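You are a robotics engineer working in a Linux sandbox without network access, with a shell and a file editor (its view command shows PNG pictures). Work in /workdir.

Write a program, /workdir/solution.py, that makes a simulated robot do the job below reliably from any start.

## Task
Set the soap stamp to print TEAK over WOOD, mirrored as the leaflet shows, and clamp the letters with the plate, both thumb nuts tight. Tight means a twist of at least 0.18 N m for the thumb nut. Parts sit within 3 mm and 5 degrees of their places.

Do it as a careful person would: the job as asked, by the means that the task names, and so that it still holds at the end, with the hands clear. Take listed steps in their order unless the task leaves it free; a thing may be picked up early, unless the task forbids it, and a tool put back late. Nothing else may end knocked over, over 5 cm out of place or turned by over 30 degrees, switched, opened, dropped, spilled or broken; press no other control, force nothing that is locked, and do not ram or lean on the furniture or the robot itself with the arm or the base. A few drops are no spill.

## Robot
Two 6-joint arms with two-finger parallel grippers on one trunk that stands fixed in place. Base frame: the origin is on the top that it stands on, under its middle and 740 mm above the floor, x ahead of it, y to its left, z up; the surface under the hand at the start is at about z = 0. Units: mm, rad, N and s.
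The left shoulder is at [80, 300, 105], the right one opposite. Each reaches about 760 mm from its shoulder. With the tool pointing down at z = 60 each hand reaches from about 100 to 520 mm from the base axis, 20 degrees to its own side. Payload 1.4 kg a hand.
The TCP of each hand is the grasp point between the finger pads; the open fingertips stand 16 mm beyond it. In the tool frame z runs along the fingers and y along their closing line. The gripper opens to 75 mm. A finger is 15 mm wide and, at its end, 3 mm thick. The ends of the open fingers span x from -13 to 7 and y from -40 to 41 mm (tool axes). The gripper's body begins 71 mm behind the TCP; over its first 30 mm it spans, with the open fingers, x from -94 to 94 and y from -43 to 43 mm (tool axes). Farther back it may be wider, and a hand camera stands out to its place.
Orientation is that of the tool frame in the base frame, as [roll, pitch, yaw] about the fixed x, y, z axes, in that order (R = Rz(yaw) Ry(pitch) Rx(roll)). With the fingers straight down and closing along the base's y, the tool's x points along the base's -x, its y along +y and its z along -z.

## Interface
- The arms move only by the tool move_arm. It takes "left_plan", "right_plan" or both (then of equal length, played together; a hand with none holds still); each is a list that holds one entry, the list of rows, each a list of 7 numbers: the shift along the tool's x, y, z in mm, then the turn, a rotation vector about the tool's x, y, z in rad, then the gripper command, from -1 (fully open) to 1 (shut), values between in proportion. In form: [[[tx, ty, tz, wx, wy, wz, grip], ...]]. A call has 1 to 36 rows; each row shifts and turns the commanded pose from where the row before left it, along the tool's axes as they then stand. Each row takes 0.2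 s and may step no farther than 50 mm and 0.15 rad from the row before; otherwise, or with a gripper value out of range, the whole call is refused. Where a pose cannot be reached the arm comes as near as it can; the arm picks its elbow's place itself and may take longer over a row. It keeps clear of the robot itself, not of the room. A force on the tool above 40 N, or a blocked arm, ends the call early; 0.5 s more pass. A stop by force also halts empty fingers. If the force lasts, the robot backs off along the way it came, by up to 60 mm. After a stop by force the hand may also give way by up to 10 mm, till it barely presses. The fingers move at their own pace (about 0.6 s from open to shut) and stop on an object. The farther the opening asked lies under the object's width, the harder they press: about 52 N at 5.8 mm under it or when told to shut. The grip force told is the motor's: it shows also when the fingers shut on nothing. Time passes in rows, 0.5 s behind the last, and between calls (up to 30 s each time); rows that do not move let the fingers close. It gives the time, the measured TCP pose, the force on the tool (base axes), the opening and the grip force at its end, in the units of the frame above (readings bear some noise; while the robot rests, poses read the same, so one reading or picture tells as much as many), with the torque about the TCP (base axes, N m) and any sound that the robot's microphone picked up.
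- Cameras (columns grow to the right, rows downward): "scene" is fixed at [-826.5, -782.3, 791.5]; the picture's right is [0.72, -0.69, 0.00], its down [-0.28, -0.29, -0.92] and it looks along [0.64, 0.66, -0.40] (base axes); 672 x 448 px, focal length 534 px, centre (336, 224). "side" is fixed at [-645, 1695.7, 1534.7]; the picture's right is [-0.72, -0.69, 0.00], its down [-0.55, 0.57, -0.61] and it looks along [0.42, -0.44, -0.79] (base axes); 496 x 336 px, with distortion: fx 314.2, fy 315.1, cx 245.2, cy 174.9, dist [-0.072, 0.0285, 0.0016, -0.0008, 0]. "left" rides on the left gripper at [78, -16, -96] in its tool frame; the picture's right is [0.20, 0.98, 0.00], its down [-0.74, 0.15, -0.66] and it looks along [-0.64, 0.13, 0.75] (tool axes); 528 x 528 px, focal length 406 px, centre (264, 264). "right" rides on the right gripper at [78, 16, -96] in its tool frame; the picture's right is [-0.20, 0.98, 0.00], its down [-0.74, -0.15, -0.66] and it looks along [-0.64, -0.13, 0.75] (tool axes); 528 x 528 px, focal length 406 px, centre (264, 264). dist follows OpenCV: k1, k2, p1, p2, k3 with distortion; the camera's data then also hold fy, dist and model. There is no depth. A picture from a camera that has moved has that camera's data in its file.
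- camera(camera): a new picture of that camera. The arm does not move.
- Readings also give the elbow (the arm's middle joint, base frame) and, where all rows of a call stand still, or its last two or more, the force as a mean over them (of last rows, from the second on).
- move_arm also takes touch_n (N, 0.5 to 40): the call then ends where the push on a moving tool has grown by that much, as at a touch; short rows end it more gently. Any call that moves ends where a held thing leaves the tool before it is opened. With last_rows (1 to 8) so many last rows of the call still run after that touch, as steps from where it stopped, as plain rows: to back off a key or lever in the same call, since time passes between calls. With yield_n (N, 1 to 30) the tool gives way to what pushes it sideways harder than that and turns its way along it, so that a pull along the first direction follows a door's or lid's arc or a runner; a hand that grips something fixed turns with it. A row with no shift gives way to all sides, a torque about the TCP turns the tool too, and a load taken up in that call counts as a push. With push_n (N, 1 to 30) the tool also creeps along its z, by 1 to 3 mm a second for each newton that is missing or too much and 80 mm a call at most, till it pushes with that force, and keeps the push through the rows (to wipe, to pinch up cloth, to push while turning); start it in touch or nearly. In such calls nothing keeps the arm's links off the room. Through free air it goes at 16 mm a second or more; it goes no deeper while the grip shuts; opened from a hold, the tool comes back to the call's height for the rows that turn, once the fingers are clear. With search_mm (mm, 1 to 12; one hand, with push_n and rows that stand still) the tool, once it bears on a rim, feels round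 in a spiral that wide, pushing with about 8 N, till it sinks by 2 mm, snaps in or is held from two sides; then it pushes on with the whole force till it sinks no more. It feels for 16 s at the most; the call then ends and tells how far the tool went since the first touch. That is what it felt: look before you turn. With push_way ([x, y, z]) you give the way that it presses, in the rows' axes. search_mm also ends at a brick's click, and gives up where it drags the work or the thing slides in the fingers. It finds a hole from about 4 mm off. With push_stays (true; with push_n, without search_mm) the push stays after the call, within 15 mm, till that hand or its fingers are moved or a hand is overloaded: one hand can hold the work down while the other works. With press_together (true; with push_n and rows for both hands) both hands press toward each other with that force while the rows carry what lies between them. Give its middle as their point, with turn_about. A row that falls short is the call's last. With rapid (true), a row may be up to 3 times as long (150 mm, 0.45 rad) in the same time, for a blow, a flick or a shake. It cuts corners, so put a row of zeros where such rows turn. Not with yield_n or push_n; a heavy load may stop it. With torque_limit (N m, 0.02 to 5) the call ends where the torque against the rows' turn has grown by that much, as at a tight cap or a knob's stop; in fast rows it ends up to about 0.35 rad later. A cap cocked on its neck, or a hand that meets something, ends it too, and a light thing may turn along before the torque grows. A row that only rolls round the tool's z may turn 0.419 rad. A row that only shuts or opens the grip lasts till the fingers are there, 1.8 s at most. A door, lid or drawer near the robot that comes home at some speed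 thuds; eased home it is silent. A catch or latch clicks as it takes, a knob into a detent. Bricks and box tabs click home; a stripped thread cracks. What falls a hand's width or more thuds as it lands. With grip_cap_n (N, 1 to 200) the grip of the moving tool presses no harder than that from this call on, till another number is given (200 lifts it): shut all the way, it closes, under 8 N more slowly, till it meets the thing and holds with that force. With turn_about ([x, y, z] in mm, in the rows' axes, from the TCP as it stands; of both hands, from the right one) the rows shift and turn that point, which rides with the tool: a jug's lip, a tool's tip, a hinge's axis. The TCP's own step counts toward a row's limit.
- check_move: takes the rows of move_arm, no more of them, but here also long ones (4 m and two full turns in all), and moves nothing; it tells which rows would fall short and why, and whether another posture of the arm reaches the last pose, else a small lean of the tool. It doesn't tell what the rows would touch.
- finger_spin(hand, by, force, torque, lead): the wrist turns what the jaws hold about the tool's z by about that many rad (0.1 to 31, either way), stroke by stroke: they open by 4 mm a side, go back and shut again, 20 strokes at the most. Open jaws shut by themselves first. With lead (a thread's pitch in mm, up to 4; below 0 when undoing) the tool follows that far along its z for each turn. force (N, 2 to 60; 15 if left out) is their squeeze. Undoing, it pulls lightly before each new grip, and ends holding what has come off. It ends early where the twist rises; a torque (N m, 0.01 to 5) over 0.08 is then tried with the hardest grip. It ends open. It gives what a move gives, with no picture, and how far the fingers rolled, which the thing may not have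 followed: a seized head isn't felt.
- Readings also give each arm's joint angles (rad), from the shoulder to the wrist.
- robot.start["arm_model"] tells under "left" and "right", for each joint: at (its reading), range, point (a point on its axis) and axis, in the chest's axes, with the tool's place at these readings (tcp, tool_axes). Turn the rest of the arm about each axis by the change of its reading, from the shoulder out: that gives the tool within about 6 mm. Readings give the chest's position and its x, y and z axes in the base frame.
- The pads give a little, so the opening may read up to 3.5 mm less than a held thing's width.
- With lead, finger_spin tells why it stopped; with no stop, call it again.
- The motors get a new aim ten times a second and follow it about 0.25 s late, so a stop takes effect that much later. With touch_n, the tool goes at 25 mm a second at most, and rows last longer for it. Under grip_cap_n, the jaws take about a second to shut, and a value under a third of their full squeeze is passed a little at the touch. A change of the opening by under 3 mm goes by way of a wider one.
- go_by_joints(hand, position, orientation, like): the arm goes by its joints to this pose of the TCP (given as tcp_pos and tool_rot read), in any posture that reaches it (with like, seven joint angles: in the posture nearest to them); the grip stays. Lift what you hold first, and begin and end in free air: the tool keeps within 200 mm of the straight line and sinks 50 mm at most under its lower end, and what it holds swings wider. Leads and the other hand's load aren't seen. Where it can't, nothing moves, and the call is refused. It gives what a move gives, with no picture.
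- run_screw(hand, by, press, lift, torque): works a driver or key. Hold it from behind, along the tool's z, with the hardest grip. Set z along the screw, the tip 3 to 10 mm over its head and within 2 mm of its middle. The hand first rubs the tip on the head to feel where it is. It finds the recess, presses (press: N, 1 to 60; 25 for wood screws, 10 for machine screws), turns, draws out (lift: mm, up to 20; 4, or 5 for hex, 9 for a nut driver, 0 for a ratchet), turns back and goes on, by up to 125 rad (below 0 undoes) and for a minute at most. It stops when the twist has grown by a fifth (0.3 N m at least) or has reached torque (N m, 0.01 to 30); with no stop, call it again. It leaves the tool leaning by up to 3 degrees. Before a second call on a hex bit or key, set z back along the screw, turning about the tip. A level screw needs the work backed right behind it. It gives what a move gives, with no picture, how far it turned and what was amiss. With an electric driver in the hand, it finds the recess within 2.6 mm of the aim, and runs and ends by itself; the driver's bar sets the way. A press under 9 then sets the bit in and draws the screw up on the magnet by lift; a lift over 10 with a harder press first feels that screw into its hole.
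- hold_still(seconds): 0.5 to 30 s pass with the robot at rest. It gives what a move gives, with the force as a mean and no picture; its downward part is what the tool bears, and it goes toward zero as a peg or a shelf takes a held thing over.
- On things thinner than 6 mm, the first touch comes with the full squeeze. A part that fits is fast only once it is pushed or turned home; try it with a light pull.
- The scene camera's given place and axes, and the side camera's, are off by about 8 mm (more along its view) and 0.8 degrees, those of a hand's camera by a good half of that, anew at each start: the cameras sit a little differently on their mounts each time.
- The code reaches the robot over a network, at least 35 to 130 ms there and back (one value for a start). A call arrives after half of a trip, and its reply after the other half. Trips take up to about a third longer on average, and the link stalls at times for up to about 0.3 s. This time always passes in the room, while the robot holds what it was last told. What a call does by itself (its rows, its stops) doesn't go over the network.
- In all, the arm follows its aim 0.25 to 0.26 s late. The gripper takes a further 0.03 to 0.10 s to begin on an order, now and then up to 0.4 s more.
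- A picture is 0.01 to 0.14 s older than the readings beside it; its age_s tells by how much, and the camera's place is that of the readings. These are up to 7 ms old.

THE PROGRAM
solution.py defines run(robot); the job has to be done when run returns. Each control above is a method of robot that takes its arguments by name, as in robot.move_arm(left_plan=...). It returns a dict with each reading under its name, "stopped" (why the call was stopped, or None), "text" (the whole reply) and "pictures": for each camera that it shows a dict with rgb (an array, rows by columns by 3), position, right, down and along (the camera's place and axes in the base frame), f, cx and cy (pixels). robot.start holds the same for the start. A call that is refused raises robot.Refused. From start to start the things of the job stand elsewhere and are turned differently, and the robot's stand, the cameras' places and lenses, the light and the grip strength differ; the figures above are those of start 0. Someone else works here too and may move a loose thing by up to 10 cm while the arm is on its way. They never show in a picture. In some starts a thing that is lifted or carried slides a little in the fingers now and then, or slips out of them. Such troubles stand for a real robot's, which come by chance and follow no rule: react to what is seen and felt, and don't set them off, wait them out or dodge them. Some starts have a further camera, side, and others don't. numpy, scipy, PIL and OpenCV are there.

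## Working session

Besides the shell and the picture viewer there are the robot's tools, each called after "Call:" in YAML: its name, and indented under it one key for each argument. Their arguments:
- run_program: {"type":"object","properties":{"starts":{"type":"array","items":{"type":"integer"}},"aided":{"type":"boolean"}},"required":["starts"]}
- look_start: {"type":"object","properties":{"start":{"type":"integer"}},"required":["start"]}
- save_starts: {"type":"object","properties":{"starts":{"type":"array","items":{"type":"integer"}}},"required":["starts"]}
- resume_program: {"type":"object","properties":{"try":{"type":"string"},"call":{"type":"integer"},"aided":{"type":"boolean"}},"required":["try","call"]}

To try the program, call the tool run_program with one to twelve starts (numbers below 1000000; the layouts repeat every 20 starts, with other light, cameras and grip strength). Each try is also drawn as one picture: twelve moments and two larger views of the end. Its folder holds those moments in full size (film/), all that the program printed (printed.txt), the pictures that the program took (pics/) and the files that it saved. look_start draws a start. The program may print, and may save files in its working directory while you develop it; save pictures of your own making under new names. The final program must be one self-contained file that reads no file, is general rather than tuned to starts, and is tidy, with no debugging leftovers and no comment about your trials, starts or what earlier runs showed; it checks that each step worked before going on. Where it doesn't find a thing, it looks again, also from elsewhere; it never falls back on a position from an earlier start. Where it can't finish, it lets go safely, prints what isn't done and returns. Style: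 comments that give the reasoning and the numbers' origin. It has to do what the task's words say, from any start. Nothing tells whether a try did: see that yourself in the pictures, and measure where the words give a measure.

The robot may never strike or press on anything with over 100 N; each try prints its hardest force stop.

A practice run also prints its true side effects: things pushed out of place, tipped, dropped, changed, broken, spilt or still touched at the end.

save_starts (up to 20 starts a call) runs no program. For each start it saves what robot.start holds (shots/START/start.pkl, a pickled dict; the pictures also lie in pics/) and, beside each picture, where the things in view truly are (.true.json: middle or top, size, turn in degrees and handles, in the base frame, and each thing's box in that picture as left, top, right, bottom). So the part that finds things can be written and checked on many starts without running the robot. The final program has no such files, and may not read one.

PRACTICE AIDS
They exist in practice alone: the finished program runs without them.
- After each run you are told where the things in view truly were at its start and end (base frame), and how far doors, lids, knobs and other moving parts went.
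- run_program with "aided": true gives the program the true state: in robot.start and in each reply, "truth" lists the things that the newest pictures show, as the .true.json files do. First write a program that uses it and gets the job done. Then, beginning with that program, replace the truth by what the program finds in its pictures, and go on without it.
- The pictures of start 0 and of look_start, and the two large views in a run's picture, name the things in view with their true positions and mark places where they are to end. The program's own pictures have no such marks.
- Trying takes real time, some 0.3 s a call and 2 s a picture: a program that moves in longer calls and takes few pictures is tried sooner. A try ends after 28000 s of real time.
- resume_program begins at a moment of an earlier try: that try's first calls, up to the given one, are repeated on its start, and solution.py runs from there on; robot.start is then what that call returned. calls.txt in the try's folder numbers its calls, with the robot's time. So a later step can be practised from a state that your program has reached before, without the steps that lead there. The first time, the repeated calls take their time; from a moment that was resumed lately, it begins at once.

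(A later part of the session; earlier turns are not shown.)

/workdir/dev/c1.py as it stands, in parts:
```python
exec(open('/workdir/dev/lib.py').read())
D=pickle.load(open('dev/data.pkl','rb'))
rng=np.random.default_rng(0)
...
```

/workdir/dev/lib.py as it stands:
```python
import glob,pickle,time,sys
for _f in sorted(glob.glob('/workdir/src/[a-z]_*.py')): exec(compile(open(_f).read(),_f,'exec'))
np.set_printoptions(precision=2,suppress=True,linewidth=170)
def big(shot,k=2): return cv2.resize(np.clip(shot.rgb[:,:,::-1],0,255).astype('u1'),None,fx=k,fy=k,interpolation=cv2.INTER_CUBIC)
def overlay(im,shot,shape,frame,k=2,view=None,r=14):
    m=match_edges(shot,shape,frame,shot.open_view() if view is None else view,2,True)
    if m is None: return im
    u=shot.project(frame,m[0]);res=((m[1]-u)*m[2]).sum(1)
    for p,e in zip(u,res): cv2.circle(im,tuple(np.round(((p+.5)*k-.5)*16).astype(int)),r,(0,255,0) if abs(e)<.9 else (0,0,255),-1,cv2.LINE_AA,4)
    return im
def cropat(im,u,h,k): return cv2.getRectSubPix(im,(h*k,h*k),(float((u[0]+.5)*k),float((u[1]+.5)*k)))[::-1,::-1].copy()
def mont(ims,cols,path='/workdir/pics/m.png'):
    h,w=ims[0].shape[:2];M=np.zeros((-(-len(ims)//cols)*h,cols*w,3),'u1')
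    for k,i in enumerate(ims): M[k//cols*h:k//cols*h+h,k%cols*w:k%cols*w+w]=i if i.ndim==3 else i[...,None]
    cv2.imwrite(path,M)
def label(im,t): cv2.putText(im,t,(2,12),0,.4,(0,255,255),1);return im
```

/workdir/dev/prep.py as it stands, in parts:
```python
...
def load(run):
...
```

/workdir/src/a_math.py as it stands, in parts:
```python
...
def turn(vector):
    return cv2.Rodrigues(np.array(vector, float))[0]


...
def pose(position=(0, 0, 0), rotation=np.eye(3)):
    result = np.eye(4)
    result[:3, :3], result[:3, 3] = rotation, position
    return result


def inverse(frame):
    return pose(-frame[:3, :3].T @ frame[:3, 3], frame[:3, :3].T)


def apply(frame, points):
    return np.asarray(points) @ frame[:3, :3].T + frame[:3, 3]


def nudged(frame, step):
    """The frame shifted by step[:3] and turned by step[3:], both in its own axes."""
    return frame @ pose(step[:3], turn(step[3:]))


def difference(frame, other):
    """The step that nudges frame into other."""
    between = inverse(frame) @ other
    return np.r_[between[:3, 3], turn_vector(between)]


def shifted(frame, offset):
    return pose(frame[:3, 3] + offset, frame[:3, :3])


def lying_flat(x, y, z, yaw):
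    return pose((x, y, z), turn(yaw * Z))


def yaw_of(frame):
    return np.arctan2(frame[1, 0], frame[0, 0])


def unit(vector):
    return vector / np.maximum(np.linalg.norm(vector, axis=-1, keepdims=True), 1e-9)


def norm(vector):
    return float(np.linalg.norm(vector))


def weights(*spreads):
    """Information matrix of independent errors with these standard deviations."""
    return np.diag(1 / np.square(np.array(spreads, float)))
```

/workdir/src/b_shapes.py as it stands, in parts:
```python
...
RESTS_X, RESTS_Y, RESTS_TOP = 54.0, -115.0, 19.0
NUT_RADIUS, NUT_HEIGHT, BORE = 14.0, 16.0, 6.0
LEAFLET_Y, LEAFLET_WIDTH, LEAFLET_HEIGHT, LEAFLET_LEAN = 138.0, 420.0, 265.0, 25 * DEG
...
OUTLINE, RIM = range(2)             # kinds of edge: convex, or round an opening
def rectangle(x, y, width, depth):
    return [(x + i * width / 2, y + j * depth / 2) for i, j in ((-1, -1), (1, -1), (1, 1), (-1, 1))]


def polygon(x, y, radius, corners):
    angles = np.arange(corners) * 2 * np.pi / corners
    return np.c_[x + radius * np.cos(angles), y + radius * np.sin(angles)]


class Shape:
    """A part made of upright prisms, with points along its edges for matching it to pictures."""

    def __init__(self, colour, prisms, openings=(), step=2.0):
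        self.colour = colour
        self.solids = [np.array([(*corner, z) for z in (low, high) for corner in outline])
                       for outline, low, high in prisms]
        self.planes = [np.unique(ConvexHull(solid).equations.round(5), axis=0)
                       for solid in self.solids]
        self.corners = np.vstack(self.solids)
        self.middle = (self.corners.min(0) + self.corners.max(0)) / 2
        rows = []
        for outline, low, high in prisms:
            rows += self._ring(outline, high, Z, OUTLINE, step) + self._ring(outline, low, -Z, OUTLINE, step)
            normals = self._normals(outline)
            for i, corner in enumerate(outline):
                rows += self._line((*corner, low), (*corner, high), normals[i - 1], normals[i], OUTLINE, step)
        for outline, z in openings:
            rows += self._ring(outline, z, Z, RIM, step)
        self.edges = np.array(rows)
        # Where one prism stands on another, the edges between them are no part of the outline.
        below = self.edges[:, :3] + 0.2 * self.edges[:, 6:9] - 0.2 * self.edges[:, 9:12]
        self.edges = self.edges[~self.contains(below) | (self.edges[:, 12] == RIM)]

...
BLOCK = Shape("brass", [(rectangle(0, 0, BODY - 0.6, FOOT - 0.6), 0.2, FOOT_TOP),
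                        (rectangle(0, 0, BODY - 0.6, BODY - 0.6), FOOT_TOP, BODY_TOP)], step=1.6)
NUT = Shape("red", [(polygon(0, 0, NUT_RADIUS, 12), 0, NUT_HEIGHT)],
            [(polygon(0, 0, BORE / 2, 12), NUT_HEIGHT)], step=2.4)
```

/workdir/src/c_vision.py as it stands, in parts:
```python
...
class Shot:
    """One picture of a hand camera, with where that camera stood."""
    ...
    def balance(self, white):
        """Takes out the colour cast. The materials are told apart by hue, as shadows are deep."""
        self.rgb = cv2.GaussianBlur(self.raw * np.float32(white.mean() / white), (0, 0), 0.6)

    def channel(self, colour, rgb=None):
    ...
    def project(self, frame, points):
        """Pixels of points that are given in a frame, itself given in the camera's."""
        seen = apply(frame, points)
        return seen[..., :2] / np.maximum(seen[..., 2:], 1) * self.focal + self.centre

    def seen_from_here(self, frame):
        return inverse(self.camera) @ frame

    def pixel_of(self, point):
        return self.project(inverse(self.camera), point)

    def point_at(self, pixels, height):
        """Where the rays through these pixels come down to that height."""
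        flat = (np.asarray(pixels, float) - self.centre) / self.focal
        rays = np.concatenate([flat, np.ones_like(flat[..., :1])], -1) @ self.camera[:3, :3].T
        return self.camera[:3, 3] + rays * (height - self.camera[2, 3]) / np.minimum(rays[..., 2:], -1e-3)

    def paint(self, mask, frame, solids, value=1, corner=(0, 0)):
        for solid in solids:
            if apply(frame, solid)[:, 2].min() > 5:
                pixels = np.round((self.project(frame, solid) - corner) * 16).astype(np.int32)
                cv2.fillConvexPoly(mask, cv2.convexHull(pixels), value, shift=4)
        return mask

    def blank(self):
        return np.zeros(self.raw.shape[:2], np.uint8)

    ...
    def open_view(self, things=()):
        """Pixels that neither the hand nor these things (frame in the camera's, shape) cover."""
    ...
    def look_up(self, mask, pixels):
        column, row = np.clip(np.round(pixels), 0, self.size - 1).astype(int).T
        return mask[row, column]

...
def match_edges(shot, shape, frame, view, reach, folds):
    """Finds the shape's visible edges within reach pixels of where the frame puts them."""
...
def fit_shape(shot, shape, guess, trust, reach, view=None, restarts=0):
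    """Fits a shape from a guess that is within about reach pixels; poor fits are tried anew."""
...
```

```bash
cd /workdir; cat > src/e_finding.py <<'E'
# ----------------------------------------------------------------------------------------------
# Finding the parts in pictures
# ----------------------------------------------------------------------------------------------

# Halfway between the hue of each material and that of the nearest other one (wood, or the board).
HUE_LIMIT = {"blue": 0.09, "steel": -0.035, "brass": 0.09, "red": 0.2}

# The raised letters as they read on the blocks, that is mirrored: strokes 1.8 mm wide. N, I and L
# lie on the board as well and must not be mistaken for the others.
STROKES = {
    "T": [[(-5.5, 5.5), (5.5, 5.5)], [(0, 5.5), (0, -5.5)]],
    "E": [[(-5, 5.5), (4.3, 5.5), (4.3, -5.5), (-5, -5.5)], [(4.3, 0), (-3, 0)]],
    "A": [[(-5.3, -5.5), (0, 5.5), (5.3, -5.5)], [(-3, -1.4), (3, -1.4)]],
    "K": [[(4.2, 5.5), (4.2, -5.5)], [(-4.5, 5.5), (3.8, 0), (-4.5, -5.5)]],
    "W": [[(-5.7, 5.5), (-3, -5.5), (0, 2), (3, -5.5), (5.7, 5.5)]],
    "O": [[(-2.3, 5.4), (2.3, 5.4), (5.3, 2.3), (5.3, -2.3), (2.3, -5.4), (-2.3, -5.4), (-5.3, -2.3),
           (-5.3, 2.3), (-2.3, 5.4)]],
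    "D": [[(4.2, 5.5), (4.2, -5.5), (-1, -5.5), (-5.2, -2.3), (-5.2, 2.3), (-1, 5.5), (4.2, 5.5)]],
    "N": [[(-4.6, 5.5), (-4.6, -5.5), (4.6, 5.5), (4.6, -5.5)]],
    "I": [[(0, 5.5), (0, -5.5)]],
    "L": [[(3.7, 5.5), (3.7, -5.5), (-4.3, -5.5)]]}
LETTERS = "".join(STROKES)


def resting_turns(*families):
    return [[turn(yaw * DEG * Z) @ turn(np.array(tip) * DEG) for yaw in yaws] for tip, yaws in families]


# A block stands, lies on a flat side, or lies on its foot's flange with the head lower. A nut lies
# flat, leans on something, or stands on its rim.
RESTING = {
    BLOCK: resting_turns(((0, 0, 0), range(0, 180, 15)), ((0, 90, 0), range(0, 360, 15)),
                         ((96, 0, 0), range(0, 360, 15))),
    NUT: resting_turns(((0, 0, 0), [0]), *[((tip, 0, 0), range(0, 360, 30)) for tip in (20, 40, 60)],
                       ((90, 0, 0), range(0, 180, 20)))}


def evidence_of(shot, colour, view):
    """1 where a pixel has that colour, -1 where it hasn't, 0 where something covers it."""
    return np.float32(np.clip((shot.channel(colour) - HUE_LIMIT[colour]) / 0.03, -1, 1) * view)


def search_flat(shots, shape, height, middle, extent):
    """Likely frames, best first, of the holder or the plate with its top face at that height."""
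    cell = 3.0
    steps = np.arange(-extent - 120, extent + 120, cell)
    grid = np.stack([*np.meshgrid(middle[0] + steps, middle[1] + steps), np.full((len(steps),) * 2, height)], -1)
    total = np.zeros(grid.shape[:2], np.float32)
    for shot in shots:
        pixels = np.float32(shot.pixel_of(grid))
        near = np.linalg.norm(grid - shot.camera[:3, 3], axis=-1) < 520
        total += near * cv2.remap(evidence_of(shot, shape.colour, shot.open_view()), pixels[..., 0], pixels[..., 1],
                                  cv2.INTER_LINEAR)
    total = np.clip(total, -1, 1)
    kernel_grid = np.stack(np.meshgrid(*[np.arange(-40, 41) * cell] * 2), -1)
    half, top = shape.corners.max(0)[:2], shape.corners[:, 2].max()
    found = []
    for yaw in np.arange(0, 180, 4) * DEG:
        outside = (np.abs(kernel_grid @ turn(yaw * Z)[:2, :2]) - half).max(-1)
        kernel = np.float32(np.where(outside < 0, 1, -0.7 * (outside > 3) * (outside < 18)))
        _, score, _, (column, row) = cv2.minMaxLoc(cv2.matchTemplate(total, kernel, cv2.TM_CCORR))
        found.append((score / (outside < 0).sum(), lying_flat(*grid[row + 40, column + 40] - top * Z, yaw)))
    return sorted(found, key=lambda entry: -entry[0])


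def read_letter(shot, frame, view):
    """How well each letter, at each quarter turn, matches the block's top face (correlation)."""
    ray = unit(inverse(frame)[:3, 3] - BODY_TOP * Z)
    steps = np.arange(-32, 33) / 4
    face = np.stack([*np.meshgrid(steps, steps), np.full((len(steps),) * 2, BODY_TOP)], -1)
    pixels = np.float32(shot.project(frame, face))
    inner = slice(5, -5)
    if ray[2] < 0.3 or shot.look_up(view, pixels[inner, inner].reshape(-1, 2)).mean() < 0.97:
        return np.zeros((len(LETTERS), 4))
    seen = cv2.remap(shot.rgb[..., :2].sum(2), pixels[..., 0], pixels[..., 1], cv2.INTER_LINEAR)
    seen = np.log(seen + 20)
    # A raised stroke hides a strip of the face behind it, and a far one is blurred.
    hidden = -ray[:2] / ray[2] * (LETTER_TOP - 0.3 - BODY_TOP)
    blur = 4 * frame[2, 3] / shot.focal * 0.9
    scores = np.zeros((len(LETTERS), 4))
    for (index, letter), quarter in itertools.product(enumerate(LETTERS), range(4)):
        drawn = np.full(seen.shape, 255, np.uint8)
        for stroke, share in itertools.product(STROKES[letter], np.linspace(0, 1, 2 + int(norm(hidden)))):
            corners = np.array(stroke) @ turn(quarter * np.pi / 2 * Z)[:2, :2].T + share * hidden
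            cv2.polylines(drawn, [np.int32((corners * 4 + 32) * 16)], False, 0, 6, shift=4)
        drawn = cv2.GaussianBlur(np.float32(drawn), (0, 0), blur)[inner, inner]
        scores[index, quarter] = cv2.matchTemplate(seen[2:-2, 2:-2], drawn, cv2.TM_CCOEFF_NORMED).max()
    return scores


class Sighting:
    """A block or a nut as one picture shows it. Its frame is in the base frame."""

    def __init__(self, shot, shape, fit, view):
        self.shape, self.share, self.frame = shape, fit.share, shot.camera @ fit.frame
        self.distance = norm(apply(fit.frame, shape.middle))
        self.in_view = shot.look_up(view, shot.project(fit.frame, shape.edges[:, :3])).mean()
        self.letter, self.legible, self.crosswise = None, 0.0, False
        if shape is BLOCK:
            scores = read_letter(shot, fit.frame, view)
            best, second = np.argsort(-scores.max(1))[:2]
            if scores[best].max() > 0.55:
                self.letter, self.legible = LETTERS[best], scores[best].max() - scores[second].max()
                # The letter's top points along the foot. O looks the same at every quarter turn.
                self.crosswise = scores[best, 1::2].max() > scores[best, ::2].max() + 0.08
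                self.frame = self.frame @ pose(rotation=turn(np.pi * Z * scores[best, ::2].argmax()))
            self.share += 0.25 * max(0, scores[:, ::2].max() - 0.5) - 0.3 * self.crosswise
        self.middle = apply(self.frame, shape.middle)
        self.worth = self.share * self.in_view ** 2 / self.distance


def silhouette_matches(shot, shape, evidence, pixel, ground_at):
    """For each way of resting, the frame whose silhouette covers most of the colour near this pixel."""
    ground = ground_at(shot.point_at(pixel, BOARD_TOP + 12))
    scale = min(1.0, 1.2 * apply(inverse(shot.camera), shot.point_at(pixel, ground + 12))[2] / shot.focal)
    patch = cv2.warpAffine(evidence, np.c_[scale * np.eye(2), 60 - scale * pixel], (120, 120))
    if shape is BLOCK:      # the dark letter is a part of it
        patch = cv2.morphologyEx(patch, cv2.MORPH_CLOSE, np.ones((4, 4), np.uint8), anchor=(2, 2))
    results = []
    for family in RESTING[shape]:
        tried = []
        for rotation in family:
            height = ground - ((shape.corners - shape.middle) @ rotation[2]).min()
            frame = pose(shot.point_at(pixel, height) - rotation @ shape.middle, rotation)
            drawn = np.zeros((76, 76), np.float32)
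            for solid in shape.solids:
                corners = (shot.project(shot.seen_from_here(frame), solid) - pixel) * scale + 38
                cv2.fillConvexPoly(drawn, cv2.convexHull(np.int32(corners * 16)), 1, shift=4)
            _, score, _, place = cv2.minMaxLoc(cv2.matchTemplate(patch, drawn, cv2.TM_CCORR))
            moved = shot.point_at(pixel + (np.array(place) - 22) / scale, height) - shot.point_at(pixel, height)
            tried.append((score, score / max(drawn.sum(), 1), shifted(frame, moved)))
        results.append(max(tried, key=lambda entry: entry[0]))
    return sorted(results, key=lambda entry: -entry[0])


def fit_resting(shot, shape, frame, view, tilt_spread=0.03):
    """Fits a part that rests on something: its height and tilt are known better than its place."""
    to_base = np.kron(np.eye(2), frame[:3, :3])
    trust = to_base.T @ weights(5, 5, 2.5, tilt_spread, tilt_spread, 0.15) @ to_base
    guess = shot.seen_from_here(frame)
    return fit_shape(shot, shape, guess, trust, 8 if guess[2, 3] > 170 else 14, view, restarts=2)


def find_parts(shot, shape, view, ground_at):
    """All blocks, or all nuts, that the picture shows within 450 mm."""
    evidence = evidence_of(shot, shape.colour, view)
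    sightings = []
    for _ in range(14):
        depth = cv2.distanceTransform(np.uint8(cv2.GaussianBlur(evidence, (0, 0), 1) > 0.3), cv2.DIST_L2, 3)
        _, radius, _, pixel = cv2.minMaxLoc(depth)
        if radius < 3:
            break
        pixel = np.array(pixel, float)
        distance = norm(shot.point_at(pixel, BOARD_TOP + 12) - shot.camera[:3, 3])
        done = cv2.circle(shot.blank(), tuple(pixel.astype(int)), int(radius + 3), 1, -1)
        if distance < 450 and radius * distance / shot.focal > 2.5:
            matches = silhouette_matches(shot, shape, evidence, pixel, ground_at)
            guesses = [(score, frame) for score, filled, frame in matches[:3]
                       if filled > 0.25 and score > 0.85 * matches[0][0]]
            if shape is BLOCK:      # the flanges hardly show in a silhouette
                guesses += [(score, frame @ pose(rotation=turn(np.pi / 2 * Z)))
                            for score, frame in guesses if frame[2, 2] > 0.9]
            fits = [(score, fit_resting(shot, shape, frame, view, 0.03 if shape is BLOCK else 0.15))
                    for score, frame in guesses]
            seen = [(score, fit, Sighting(shot, shape, fit, view)) for score, fit in fits if fit.share > 0.35]
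            if seen:
                _, fit, best = max(seen, key=lambda entry: entry[2].share + entry[0] / matches[0][0])
                sightings.append(best)
                done |= cv2.dilate(shot.paint(shot.blank(), fit.frame, shape.solids), np.ones((5, 5), np.uint8))
        evidence[done > 0] = np.minimum(evidence[done > 0], 0)
    return sightings
E
cat > dev/f1.py <<'E'
exec(open('/workdir/dev/lib.py').read())
import json
D=pickle.load(open('dev/data.pkl','rb'))
LEAF=Shape("paper",[(rectangle(0,0,LEAFLET_WIDTH+10,2),-3,LEAFLET_HEIGHT/np.cos(LEAFLET_LEAN))],step=500)
ims=[];rows=[]
for run,S in D.items():
    TR={}
    for s in S:
        for t in s.truth or []: TR[(t['name'],tuple(np.round(np.array(t['centre'])/3)))]=t
    TR=list(TR.values())
    H=S[0].holder
    def ground(p):
        q=apply(inverse(H),p);return 9. if abs(q[0])<425 and abs(q[1]+30)<150 else 0.
    for i,s in enumerate(S):
        if run=='10' and s.side=='left' or s.tag=='holder' and i%3: continue
        s.balance(s.white);view=s.open_view([(s.seen_from_here(H@pose((0,LEAFLET_Y,-HOLDER_TOP),turn(-LEAFLET_LEAN*X))),LEAF)]);t0=time.time()
        for shape in(BLOCK,NUT):
            for g in find_parts(s,shape,view,ground):
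                c=[t for t in TR if ('block' if shape is BLOCK else 'nut') in t['name']]
                t=min(c,key=lambda t:norm(g.middle-t['centre']));e=norm(g.middle-t['centre']);tilt=np.arccos(g.frame[2,2])/DEG
                dy=(yaw_of(g.frame)/DEG-t['yaw']+180)%360-180;L=t['name'][7].upper()
                if L in'OIN': dy=(dy+90)%180-90
                bad=e>12 or abs(tilt-t['tilt'])>12 or shape is BLOCK and t['tilt']<5 and(abs((dy+90)%180-90)>15 or g.letter and(g.letter!=L or abs(dy)>15))
                rows.append((shape is BLOCK,bad,g.share,g.in_view,g.distance,g.legible,e))
                if bad:
                    T=s.seen_from_here(g.frame)
                    ims.append(label(cropat(overlay(big(s,2),s,shape,T,2,view),s.project(T,shape.middle),90,2),f"{g.letter or '-'}{g.legible:.2f} s{g.share:.2f} v{g.in_view:.1f} {g.distance:.0f}"))
                    cv2.putText(ims[-1],f"{run}/{i} e{e:.0f} t{tilt:.0f}/{t['tilt']} y{dy:.0f}",(2,174),0,.4,(0,255,255),1)
        dt=time.time()-t0;del s.rgb
rows=np.array(rows);print(len(rows),rows[:,1].sum(),dt)
g=rows[rows[:,1]==0];print(np.percentile(g[g[:,0]==1][:,2:],[5,25,50,75,95],axis=0));print(np.percentile(g[g[:,0]==0][:,2:],[5,25,50,75,95],axis=0))
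mont(ims[:64],8)
E
time python3 dev/f1.py
```

```text
Traceback (most recent call last):
  File "/workdir/dev/f1.py", line 30, in <module>
    rows=np.array(rows);print(len(rows),rows[:,1].sum(),dt)
                                        ~~~~~~~~~~~~~^^
TypeError: unsupported operand type(s) for +: 'bool' and 'NoneType'

real	0m46.022s
user	0m45.598s
sys	0m0.311s
```

View /workdir/pics/m.png

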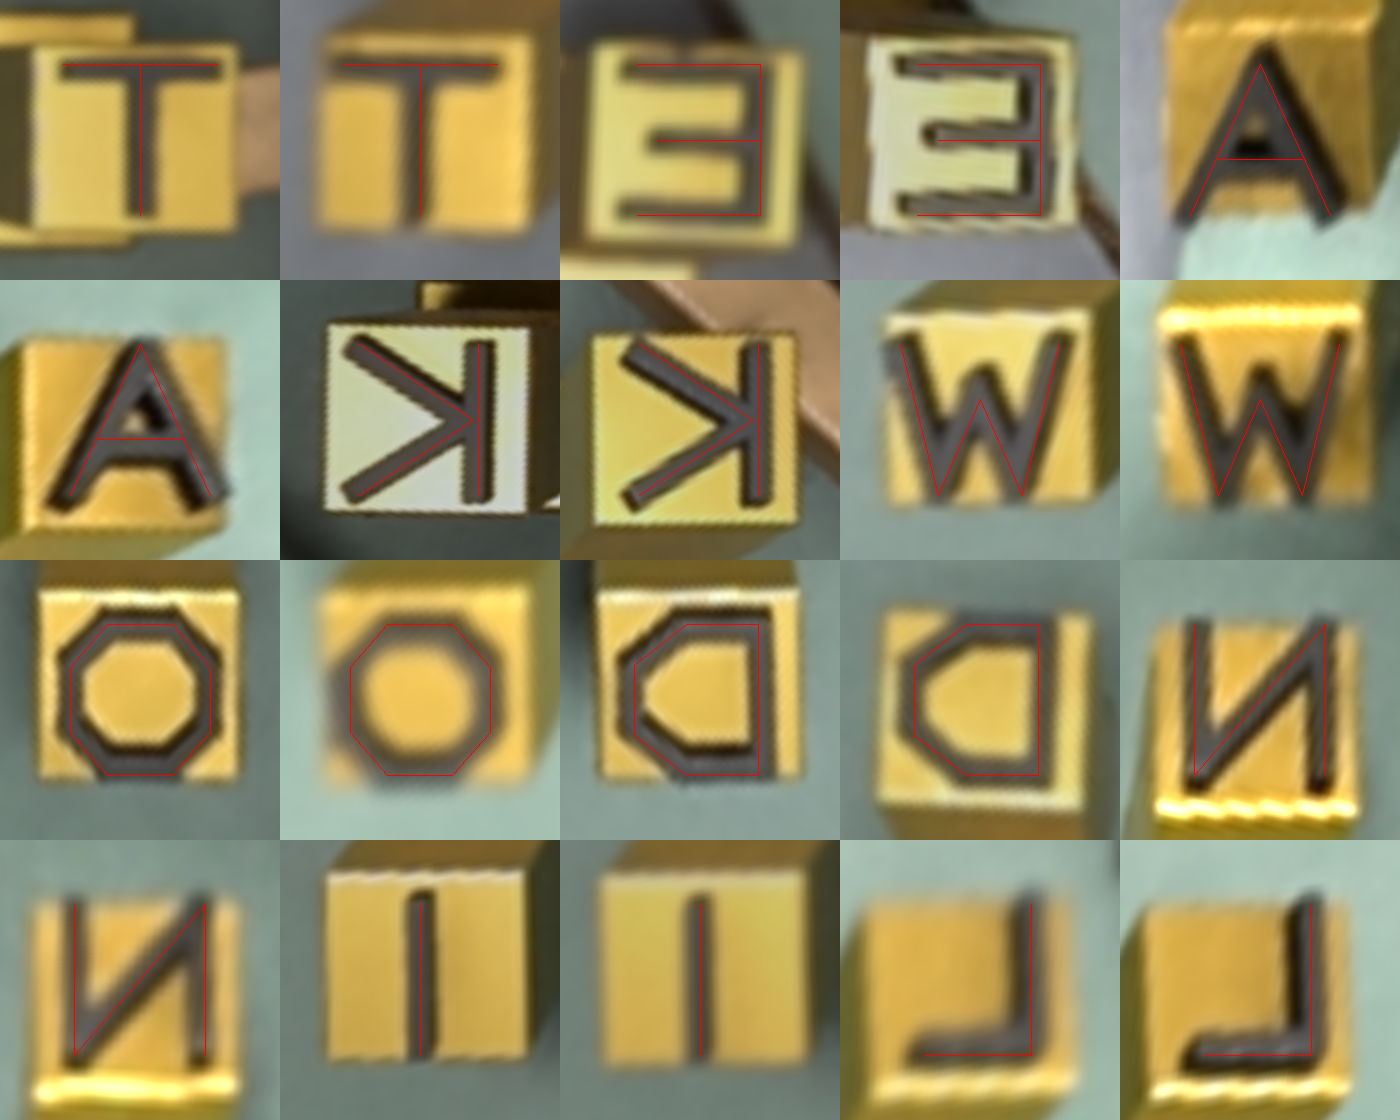

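```bash
cd /workdir; sed -i 's/rows.append((shape is BLOCK,bad,/rows.append((shape is BLOCK,bool(bad),/' dev/f1.py; time python3 dev/f1.py
```

```text
299 63.0 0.31850647926330566
[[  0.76   0.52 226.21   0.     0.98]
 [  0.9    0.88 273.14   0.     2.33]
 [  0.96   1.   309.19   0.14   3.52]
 [  1.02   1.   353.11   0.27   4.83]
 [  1.07   1.   425.1    0.37   9.21]]
[[  0.49   0.38 239.61   0.     1.69]
 [  0.57   0.73 270.58   0.     3.9 ]
 [  0.62   1.   302.44   0.     5.8 ]
 [  0.72   1.   383.2    0.     7.77]
 [  0.97   1.   407.52   0.    10.57]]
real	0m41.975s
user	0m41.886s
sys	0m0.298s
```

View /workdir/pics/m.png

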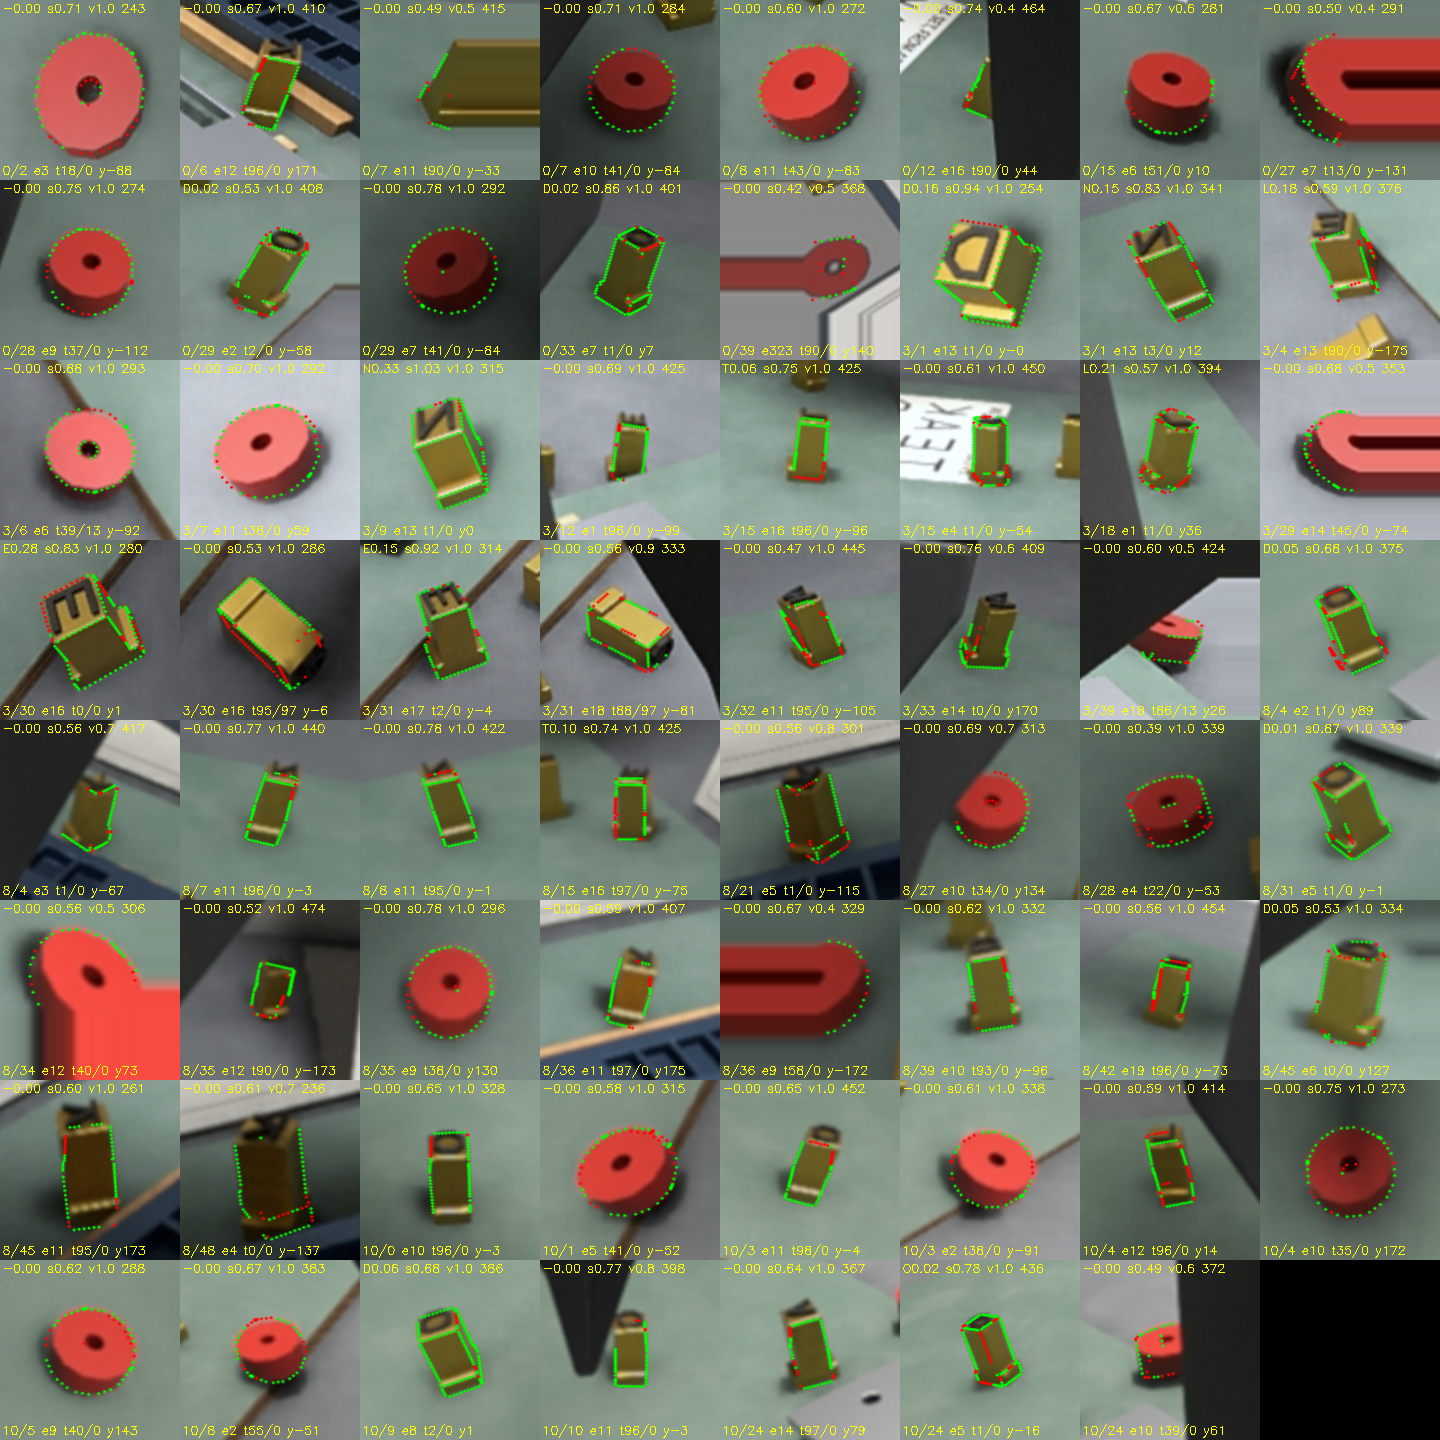

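```bash
cd /workdir; cat > dev/n1.py <<'E'
exec(open('/workdir/dev/lib.py').read())
D=pickle.load(open('dev/data.pkl','rb'))
ims=[]
L=pickle.load(open('runs/005_start0/log.pkl','rb'))
print([l['tag'] for l in L])
for l in L:
    if 'nut' in l['tag']:
        s=Shot(l['cam'],l['side'],l['w'],np.ones(3));m=s.channel('red')>.25;ys,xs=np.nonzero(m)
        if len(xs)>100: ims.append(cv2.resize(cropat(big(s,2),(np.median(xs),np.median(ys)),130,2),(300,300)))
for run in('3','8'):
    for i,s in enumerate(D[run]):
        for t in s.truth or []:
            if 'nut' in t['name'] and t['tilt']>5:
                s.balance(s.white);u=s.pixel_of(np.array(t['centre']))
                if 30<u.min() and u.max()<500 and s.open_view()[int(u[1]),int(u[0])]: ims.append(label(cropat(big(s,4),u,75,4),f"{run}/{i} {t['tilt']}"))
mont(ims[:20],5)
E
python3 dev/n1.py
```

```text
['open', 'open', 'holder', 'holder', 'holder', 'holder', 'holder', 'plate', 'plate', 'plate', 'plate', 'plate', 'plate', '', 'nut', 'nut', 'nut', 'fingers', 'fingers', 'fingers', 'fingers', 'holder', 'holder', 'holder', 'lying', 'lying']
```

View /workdir/pics/m.png

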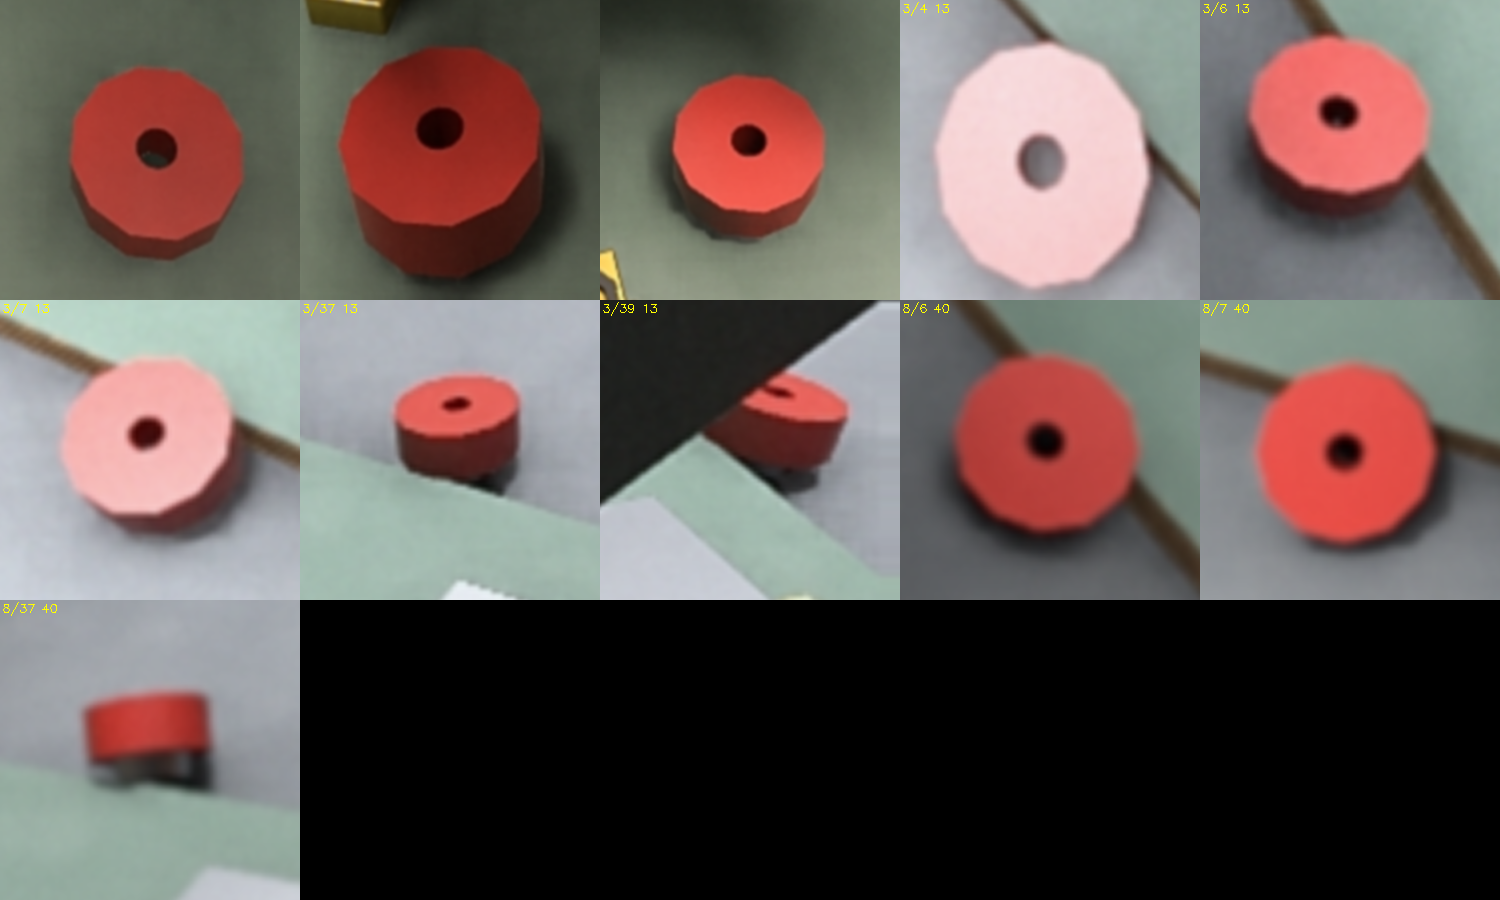

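```bash
cd /workdir; cat > dev/n2.py <<'E'
exec(open('/workdir/dev/lib.py').read())
D=pickle.load(open('dev/data.pkl','rb'));C=[]
for run in('0','3','8','10'):
    for i,s in enumerate(D[run]):
        if run=='10' and s.side=='left': continue
        for t in s.truth or []:
            if 'nut' in t['name'] and t['tilt']<3:
                c=t['centre'];T=s.seen_from_here(lying_flat(c[0],c[1],c[2]-8,t['yaw']*DEG));u=s.project(T,NUT.corners)
                if T[2,3]<330 and 10<u.min() and u.max()<520 and s.look_up(s.open_view(),u).all(): s.balance(s.white);C.append((s,T,s.open_view()))
def ev(r,lo,bore=6,ph=0):
    N=Shape("red",[(polygon(0,0,r,12),lo,16)],[(polygon(0,0,bore/2,12),16)],step=2.4);e=[];dz=[]
    for s,T,v in C:
        f=fit_shape(s,N,nudged(T,np.r_[0,0,0,0,0,ph]),weights(6,6,4,.02,.02,.2),14,v,3)
        m=match_edges(s,N,f.frame,v,2,True);res=((m[1]-s.project(f.frame,m[0]))*m[2]).sum(1)
        e.append((np.minimum(res**2,1).sum()+m[3]-len(res))/m[3]);dz.append(difference(T,f.frame)[2])
    return np.array([np.mean(e)*100,np.mean(dz),np.std(dz)])
print(len(C))
for r in(13.7,14,14.3,14.6):
    print(r,*[ev(r,lo) for lo in(3,4,5,6)])
print([ev(14,4,b) for b in(5.5,6,6.5,7)],ev(14,4,6,.26))
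s=D['8'][37];s.balance(s.white);t=[t for t in s.truth if 'nut' in t['name'] and t['tilt']>5][0]
s2=D['3'][39];s2.balance(s2.white);t2=[t for t in s2.truth if 'nut' in t['name'] and t['tilt']>5][0]
mont([cropat(big(s,12),s.pixel_of(np.array(t['centre'])),50,12),cropat(big(s2,12),s2.pixel_of(np.array(t2['centre'])),50,12)],2)
E
python3 dev/n2.py
```

```text
19
13.7 [37.07  1.84  2.61] [31.44  2.41  2.79] [29.    3.61  2.58] [29.4   4.64  2.43]
14 [35.75 -1.09  2.32] [30.05 -0.87  2.53] [28.8   0.21  2.29] [29.37  1.22  2.12]
14.3 [36.32 -4.26  2.11] [31.25 -4.11  2.19] [29.88 -3.14  2.1 ] [30.58 -2.07  1.87]
14.6 [38.75 -7.36  1.88] [33.34 -7.33  1.99] [31.67 -6.39  2.04] [32.62 -5.24  1.7 ]
[array([32.65, -0.8 ,  2.53]), array([30.05, -0.87,  2.53]), array([31.42, -1.02,  2.49]), array([35.43, -1.01,  2.52])] [31.4  -0.66  2.4 ]
```

View /workdir/pics/m.png

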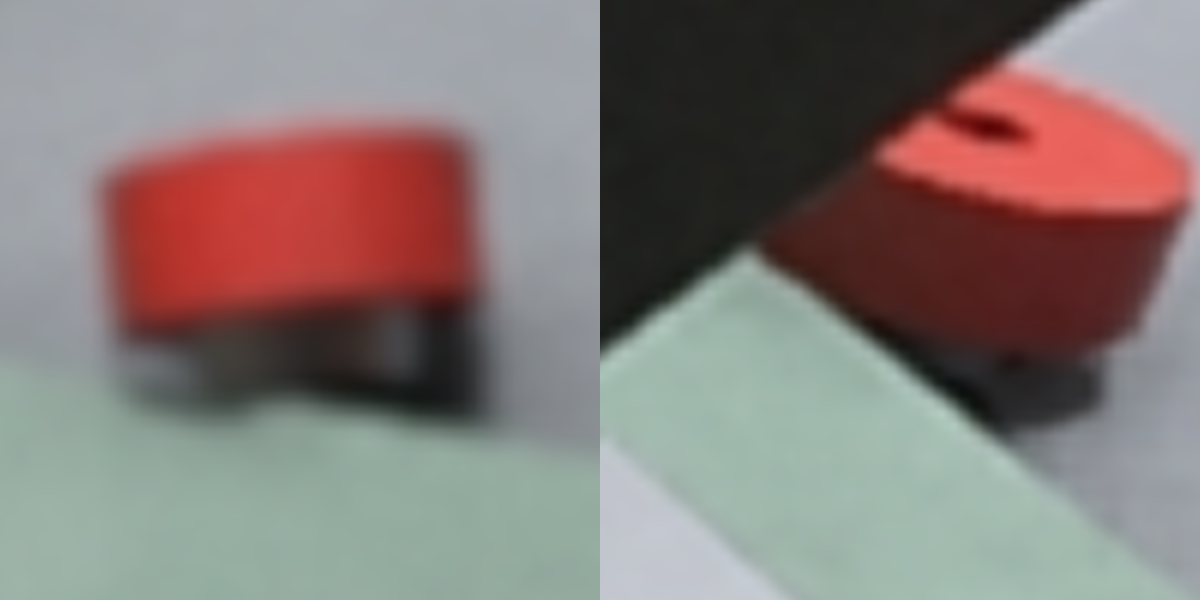

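```bash
cd /workdir; python3 - <<'E'
p='src/b_shapes.py';s=open(p).read()
s=s.replace("NUT_RADIUS, NUT_HEIGHT, BORE = 14.0, 16.0, 6.0","NUT_RADIUS, NUT_HEIGHT, COLLAR_RADIUS, COLLAR_HEIGHT, BORE = 14.0, 16.0, 8.0, 5.0, 6.0")
s=s.replace("def __init__(self, colour, prisms, openings=(), step=2.0):","def __init__(self, colour, prisms, openings=(), step=2.0, unseen=()):")
s=s.replace("self.corners = np.vstack(self.solids)","self.corners = np.vstack([*self.solids, *unseen])")
s=s.replace('''NUT = Shape("red", [(polygon(0, 0, NUT_RADIUS, 12), 0, NUT_HEIGHT)],
            [(polygon(0, 0, BORE / 2, 12), NUT_HEIGHT)], step=2.4)''','''# A nut is a red wheel on a steel collar, which the wheel hides from above.
NUT = Shape("red", [(polygon(0, 0, NUT_RADIUS, 12), COLLAR_HEIGHT, NUT_HEIGHT)],
            [(polygon(0, 0, BORE / 2, 12), NUT_HEIGHT)], step=2.4,
            unseen=[np.c_[polygon(0, 0, COLLAR_RADIUS, 8), np.zeros(8)]])''')
open(p,'w').write(s)
p='src/e_finding.py';s=open(p).read()
s=s.replace('''    patch = cv2.warpAffine(evidence, np.c_[scale * np.eye(2), 60 - scale * pixel], (120, 120))
    if shape is BLOCK:      # the dark letter is a part of it
        patch = cv2.morphologyEx(patch, cv2.MORPH_CLOSE, np.ones((4, 4), np.uint8), anchor=(2, 2))
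''','''    to_patch = np.c_[scale * np.eye(2), 60 - scale * pixel]
    patch = cv2.warpAffine(evidence, to_patch, (120, 120))
    if shape is BLOCK:      # the dark letter is a part of it
        patch = cv2.morphologyEx(patch, cv2.MORPH_CLOSE, np.ones((5, 5), np.uint8))
    else:                   # only the dark bore tells which way a nut leans
        red = np.log(cv2.warpAffine(shot.rgb[..., 0], to_patch, (120, 120), borderValue=255) + 10)
        patch = np.where(cv2.morphologyEx(red, cv2.MORPH_BLACKHAT, np.ones((11, 11), np.uint8)) > 0.4,
                         np.float32(-1), patch)
''')
s=s.replace('''            for solid in shape.solids:
                corners = (shot.project(shot.seen_from_here(frame), solid) - pixel) * scale + 38
                cv2.fillConvexPoly(drawn, cv2.convexHull(np.int32(corners * 16)), 1, shift=4)
''','''            parts = [(solid, 1) for solid in shape.solids]
            if shape is NUT and apply(inverse(frame), shot.camera[:3, 3])[2] > 60:
                parts.append((shape.edges[shape.edges[:, 12] == RIM, :3], -2))
            for solid, value in parts:
                corners = (shot.project(shot.seen_from_here(frame), solid) - pixel) * scale + 38
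                cv2.fillConvexPoly(drawn, cv2.convexHull(np.int32(corners * 16)), value, shift=4)
''')
s=s.replace("score / max(drawn.sum(), 1)","score / max(np.abs(drawn).sum(), 1)")
s=s.replace("key=lambda entry: entry[2].share + entry[0] / matches[0][0])","key=lambda entry: entry[2].share + entry[0] / matches[0][0]\n                                   + 0.15 * (entry[2].frame[2, 2] > 0.98))")
s=s.replace("for score, filled, frame in matches[:3]\n                       if filled > 0.25 and score > 0.85 * matches[0][0]]","for score, filled, frame in matches\n                       if filled > 0.25 and score > 0.8 * matches[0][0]]")
s=s.replace("distance < 450 and","distance < 420 and").replace("within 450 mm","within 420 mm")
s=s.replace("fit_resting(shot, shape, frame, view, 0.03 if shape is BLOCK else 0.15)","fit_resting(shot, shape, frame, view)")
s=s.replace('''def fit_resting(shot, shape, frame, view, tilt_spread=0.03):''','''def fit_resting(shot, shape, frame, view):''')
s=s.replace('''    to_base = np.kron(np.eye(2), frame[:3, :3])
''','''    to_base = np.kron(np.eye(2), frame[:3, :3])
    tilt_spread = 0.15 if shape is NUT and frame[2, 2] < 0.99 else 0.03
''')
open(p,'w').write(s)
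E
sed -i 's/bad=e>12/bad=e>20/' dev/f1.py; time python3 dev/f1.py
```

```text
282 31.0 0.1730811595916748
[[  0.78   0.55 225.95   0.     0.88]
 [  0.9    0.95 270.74   0.03   2.24]
 [  0.96   1.   304.57   0.15   3.36]
 [  1.01   1.   346.19   0.27   4.81]
 [  1.07   1.   407.49   0.37  10.77]]
[[  0.68   0.45 243.69   0.     1.26]
 [  0.74   0.72 283.99   0.     1.98]
 [  0.79   1.   304.31   0.     3.45]
 [  0.8    1.   347.86   0.     6.56]
 [  0.86   1.   409.71   0.    12.14]]
real	0m38.730s
user	0m38.674s
sys	0m0.232s
```

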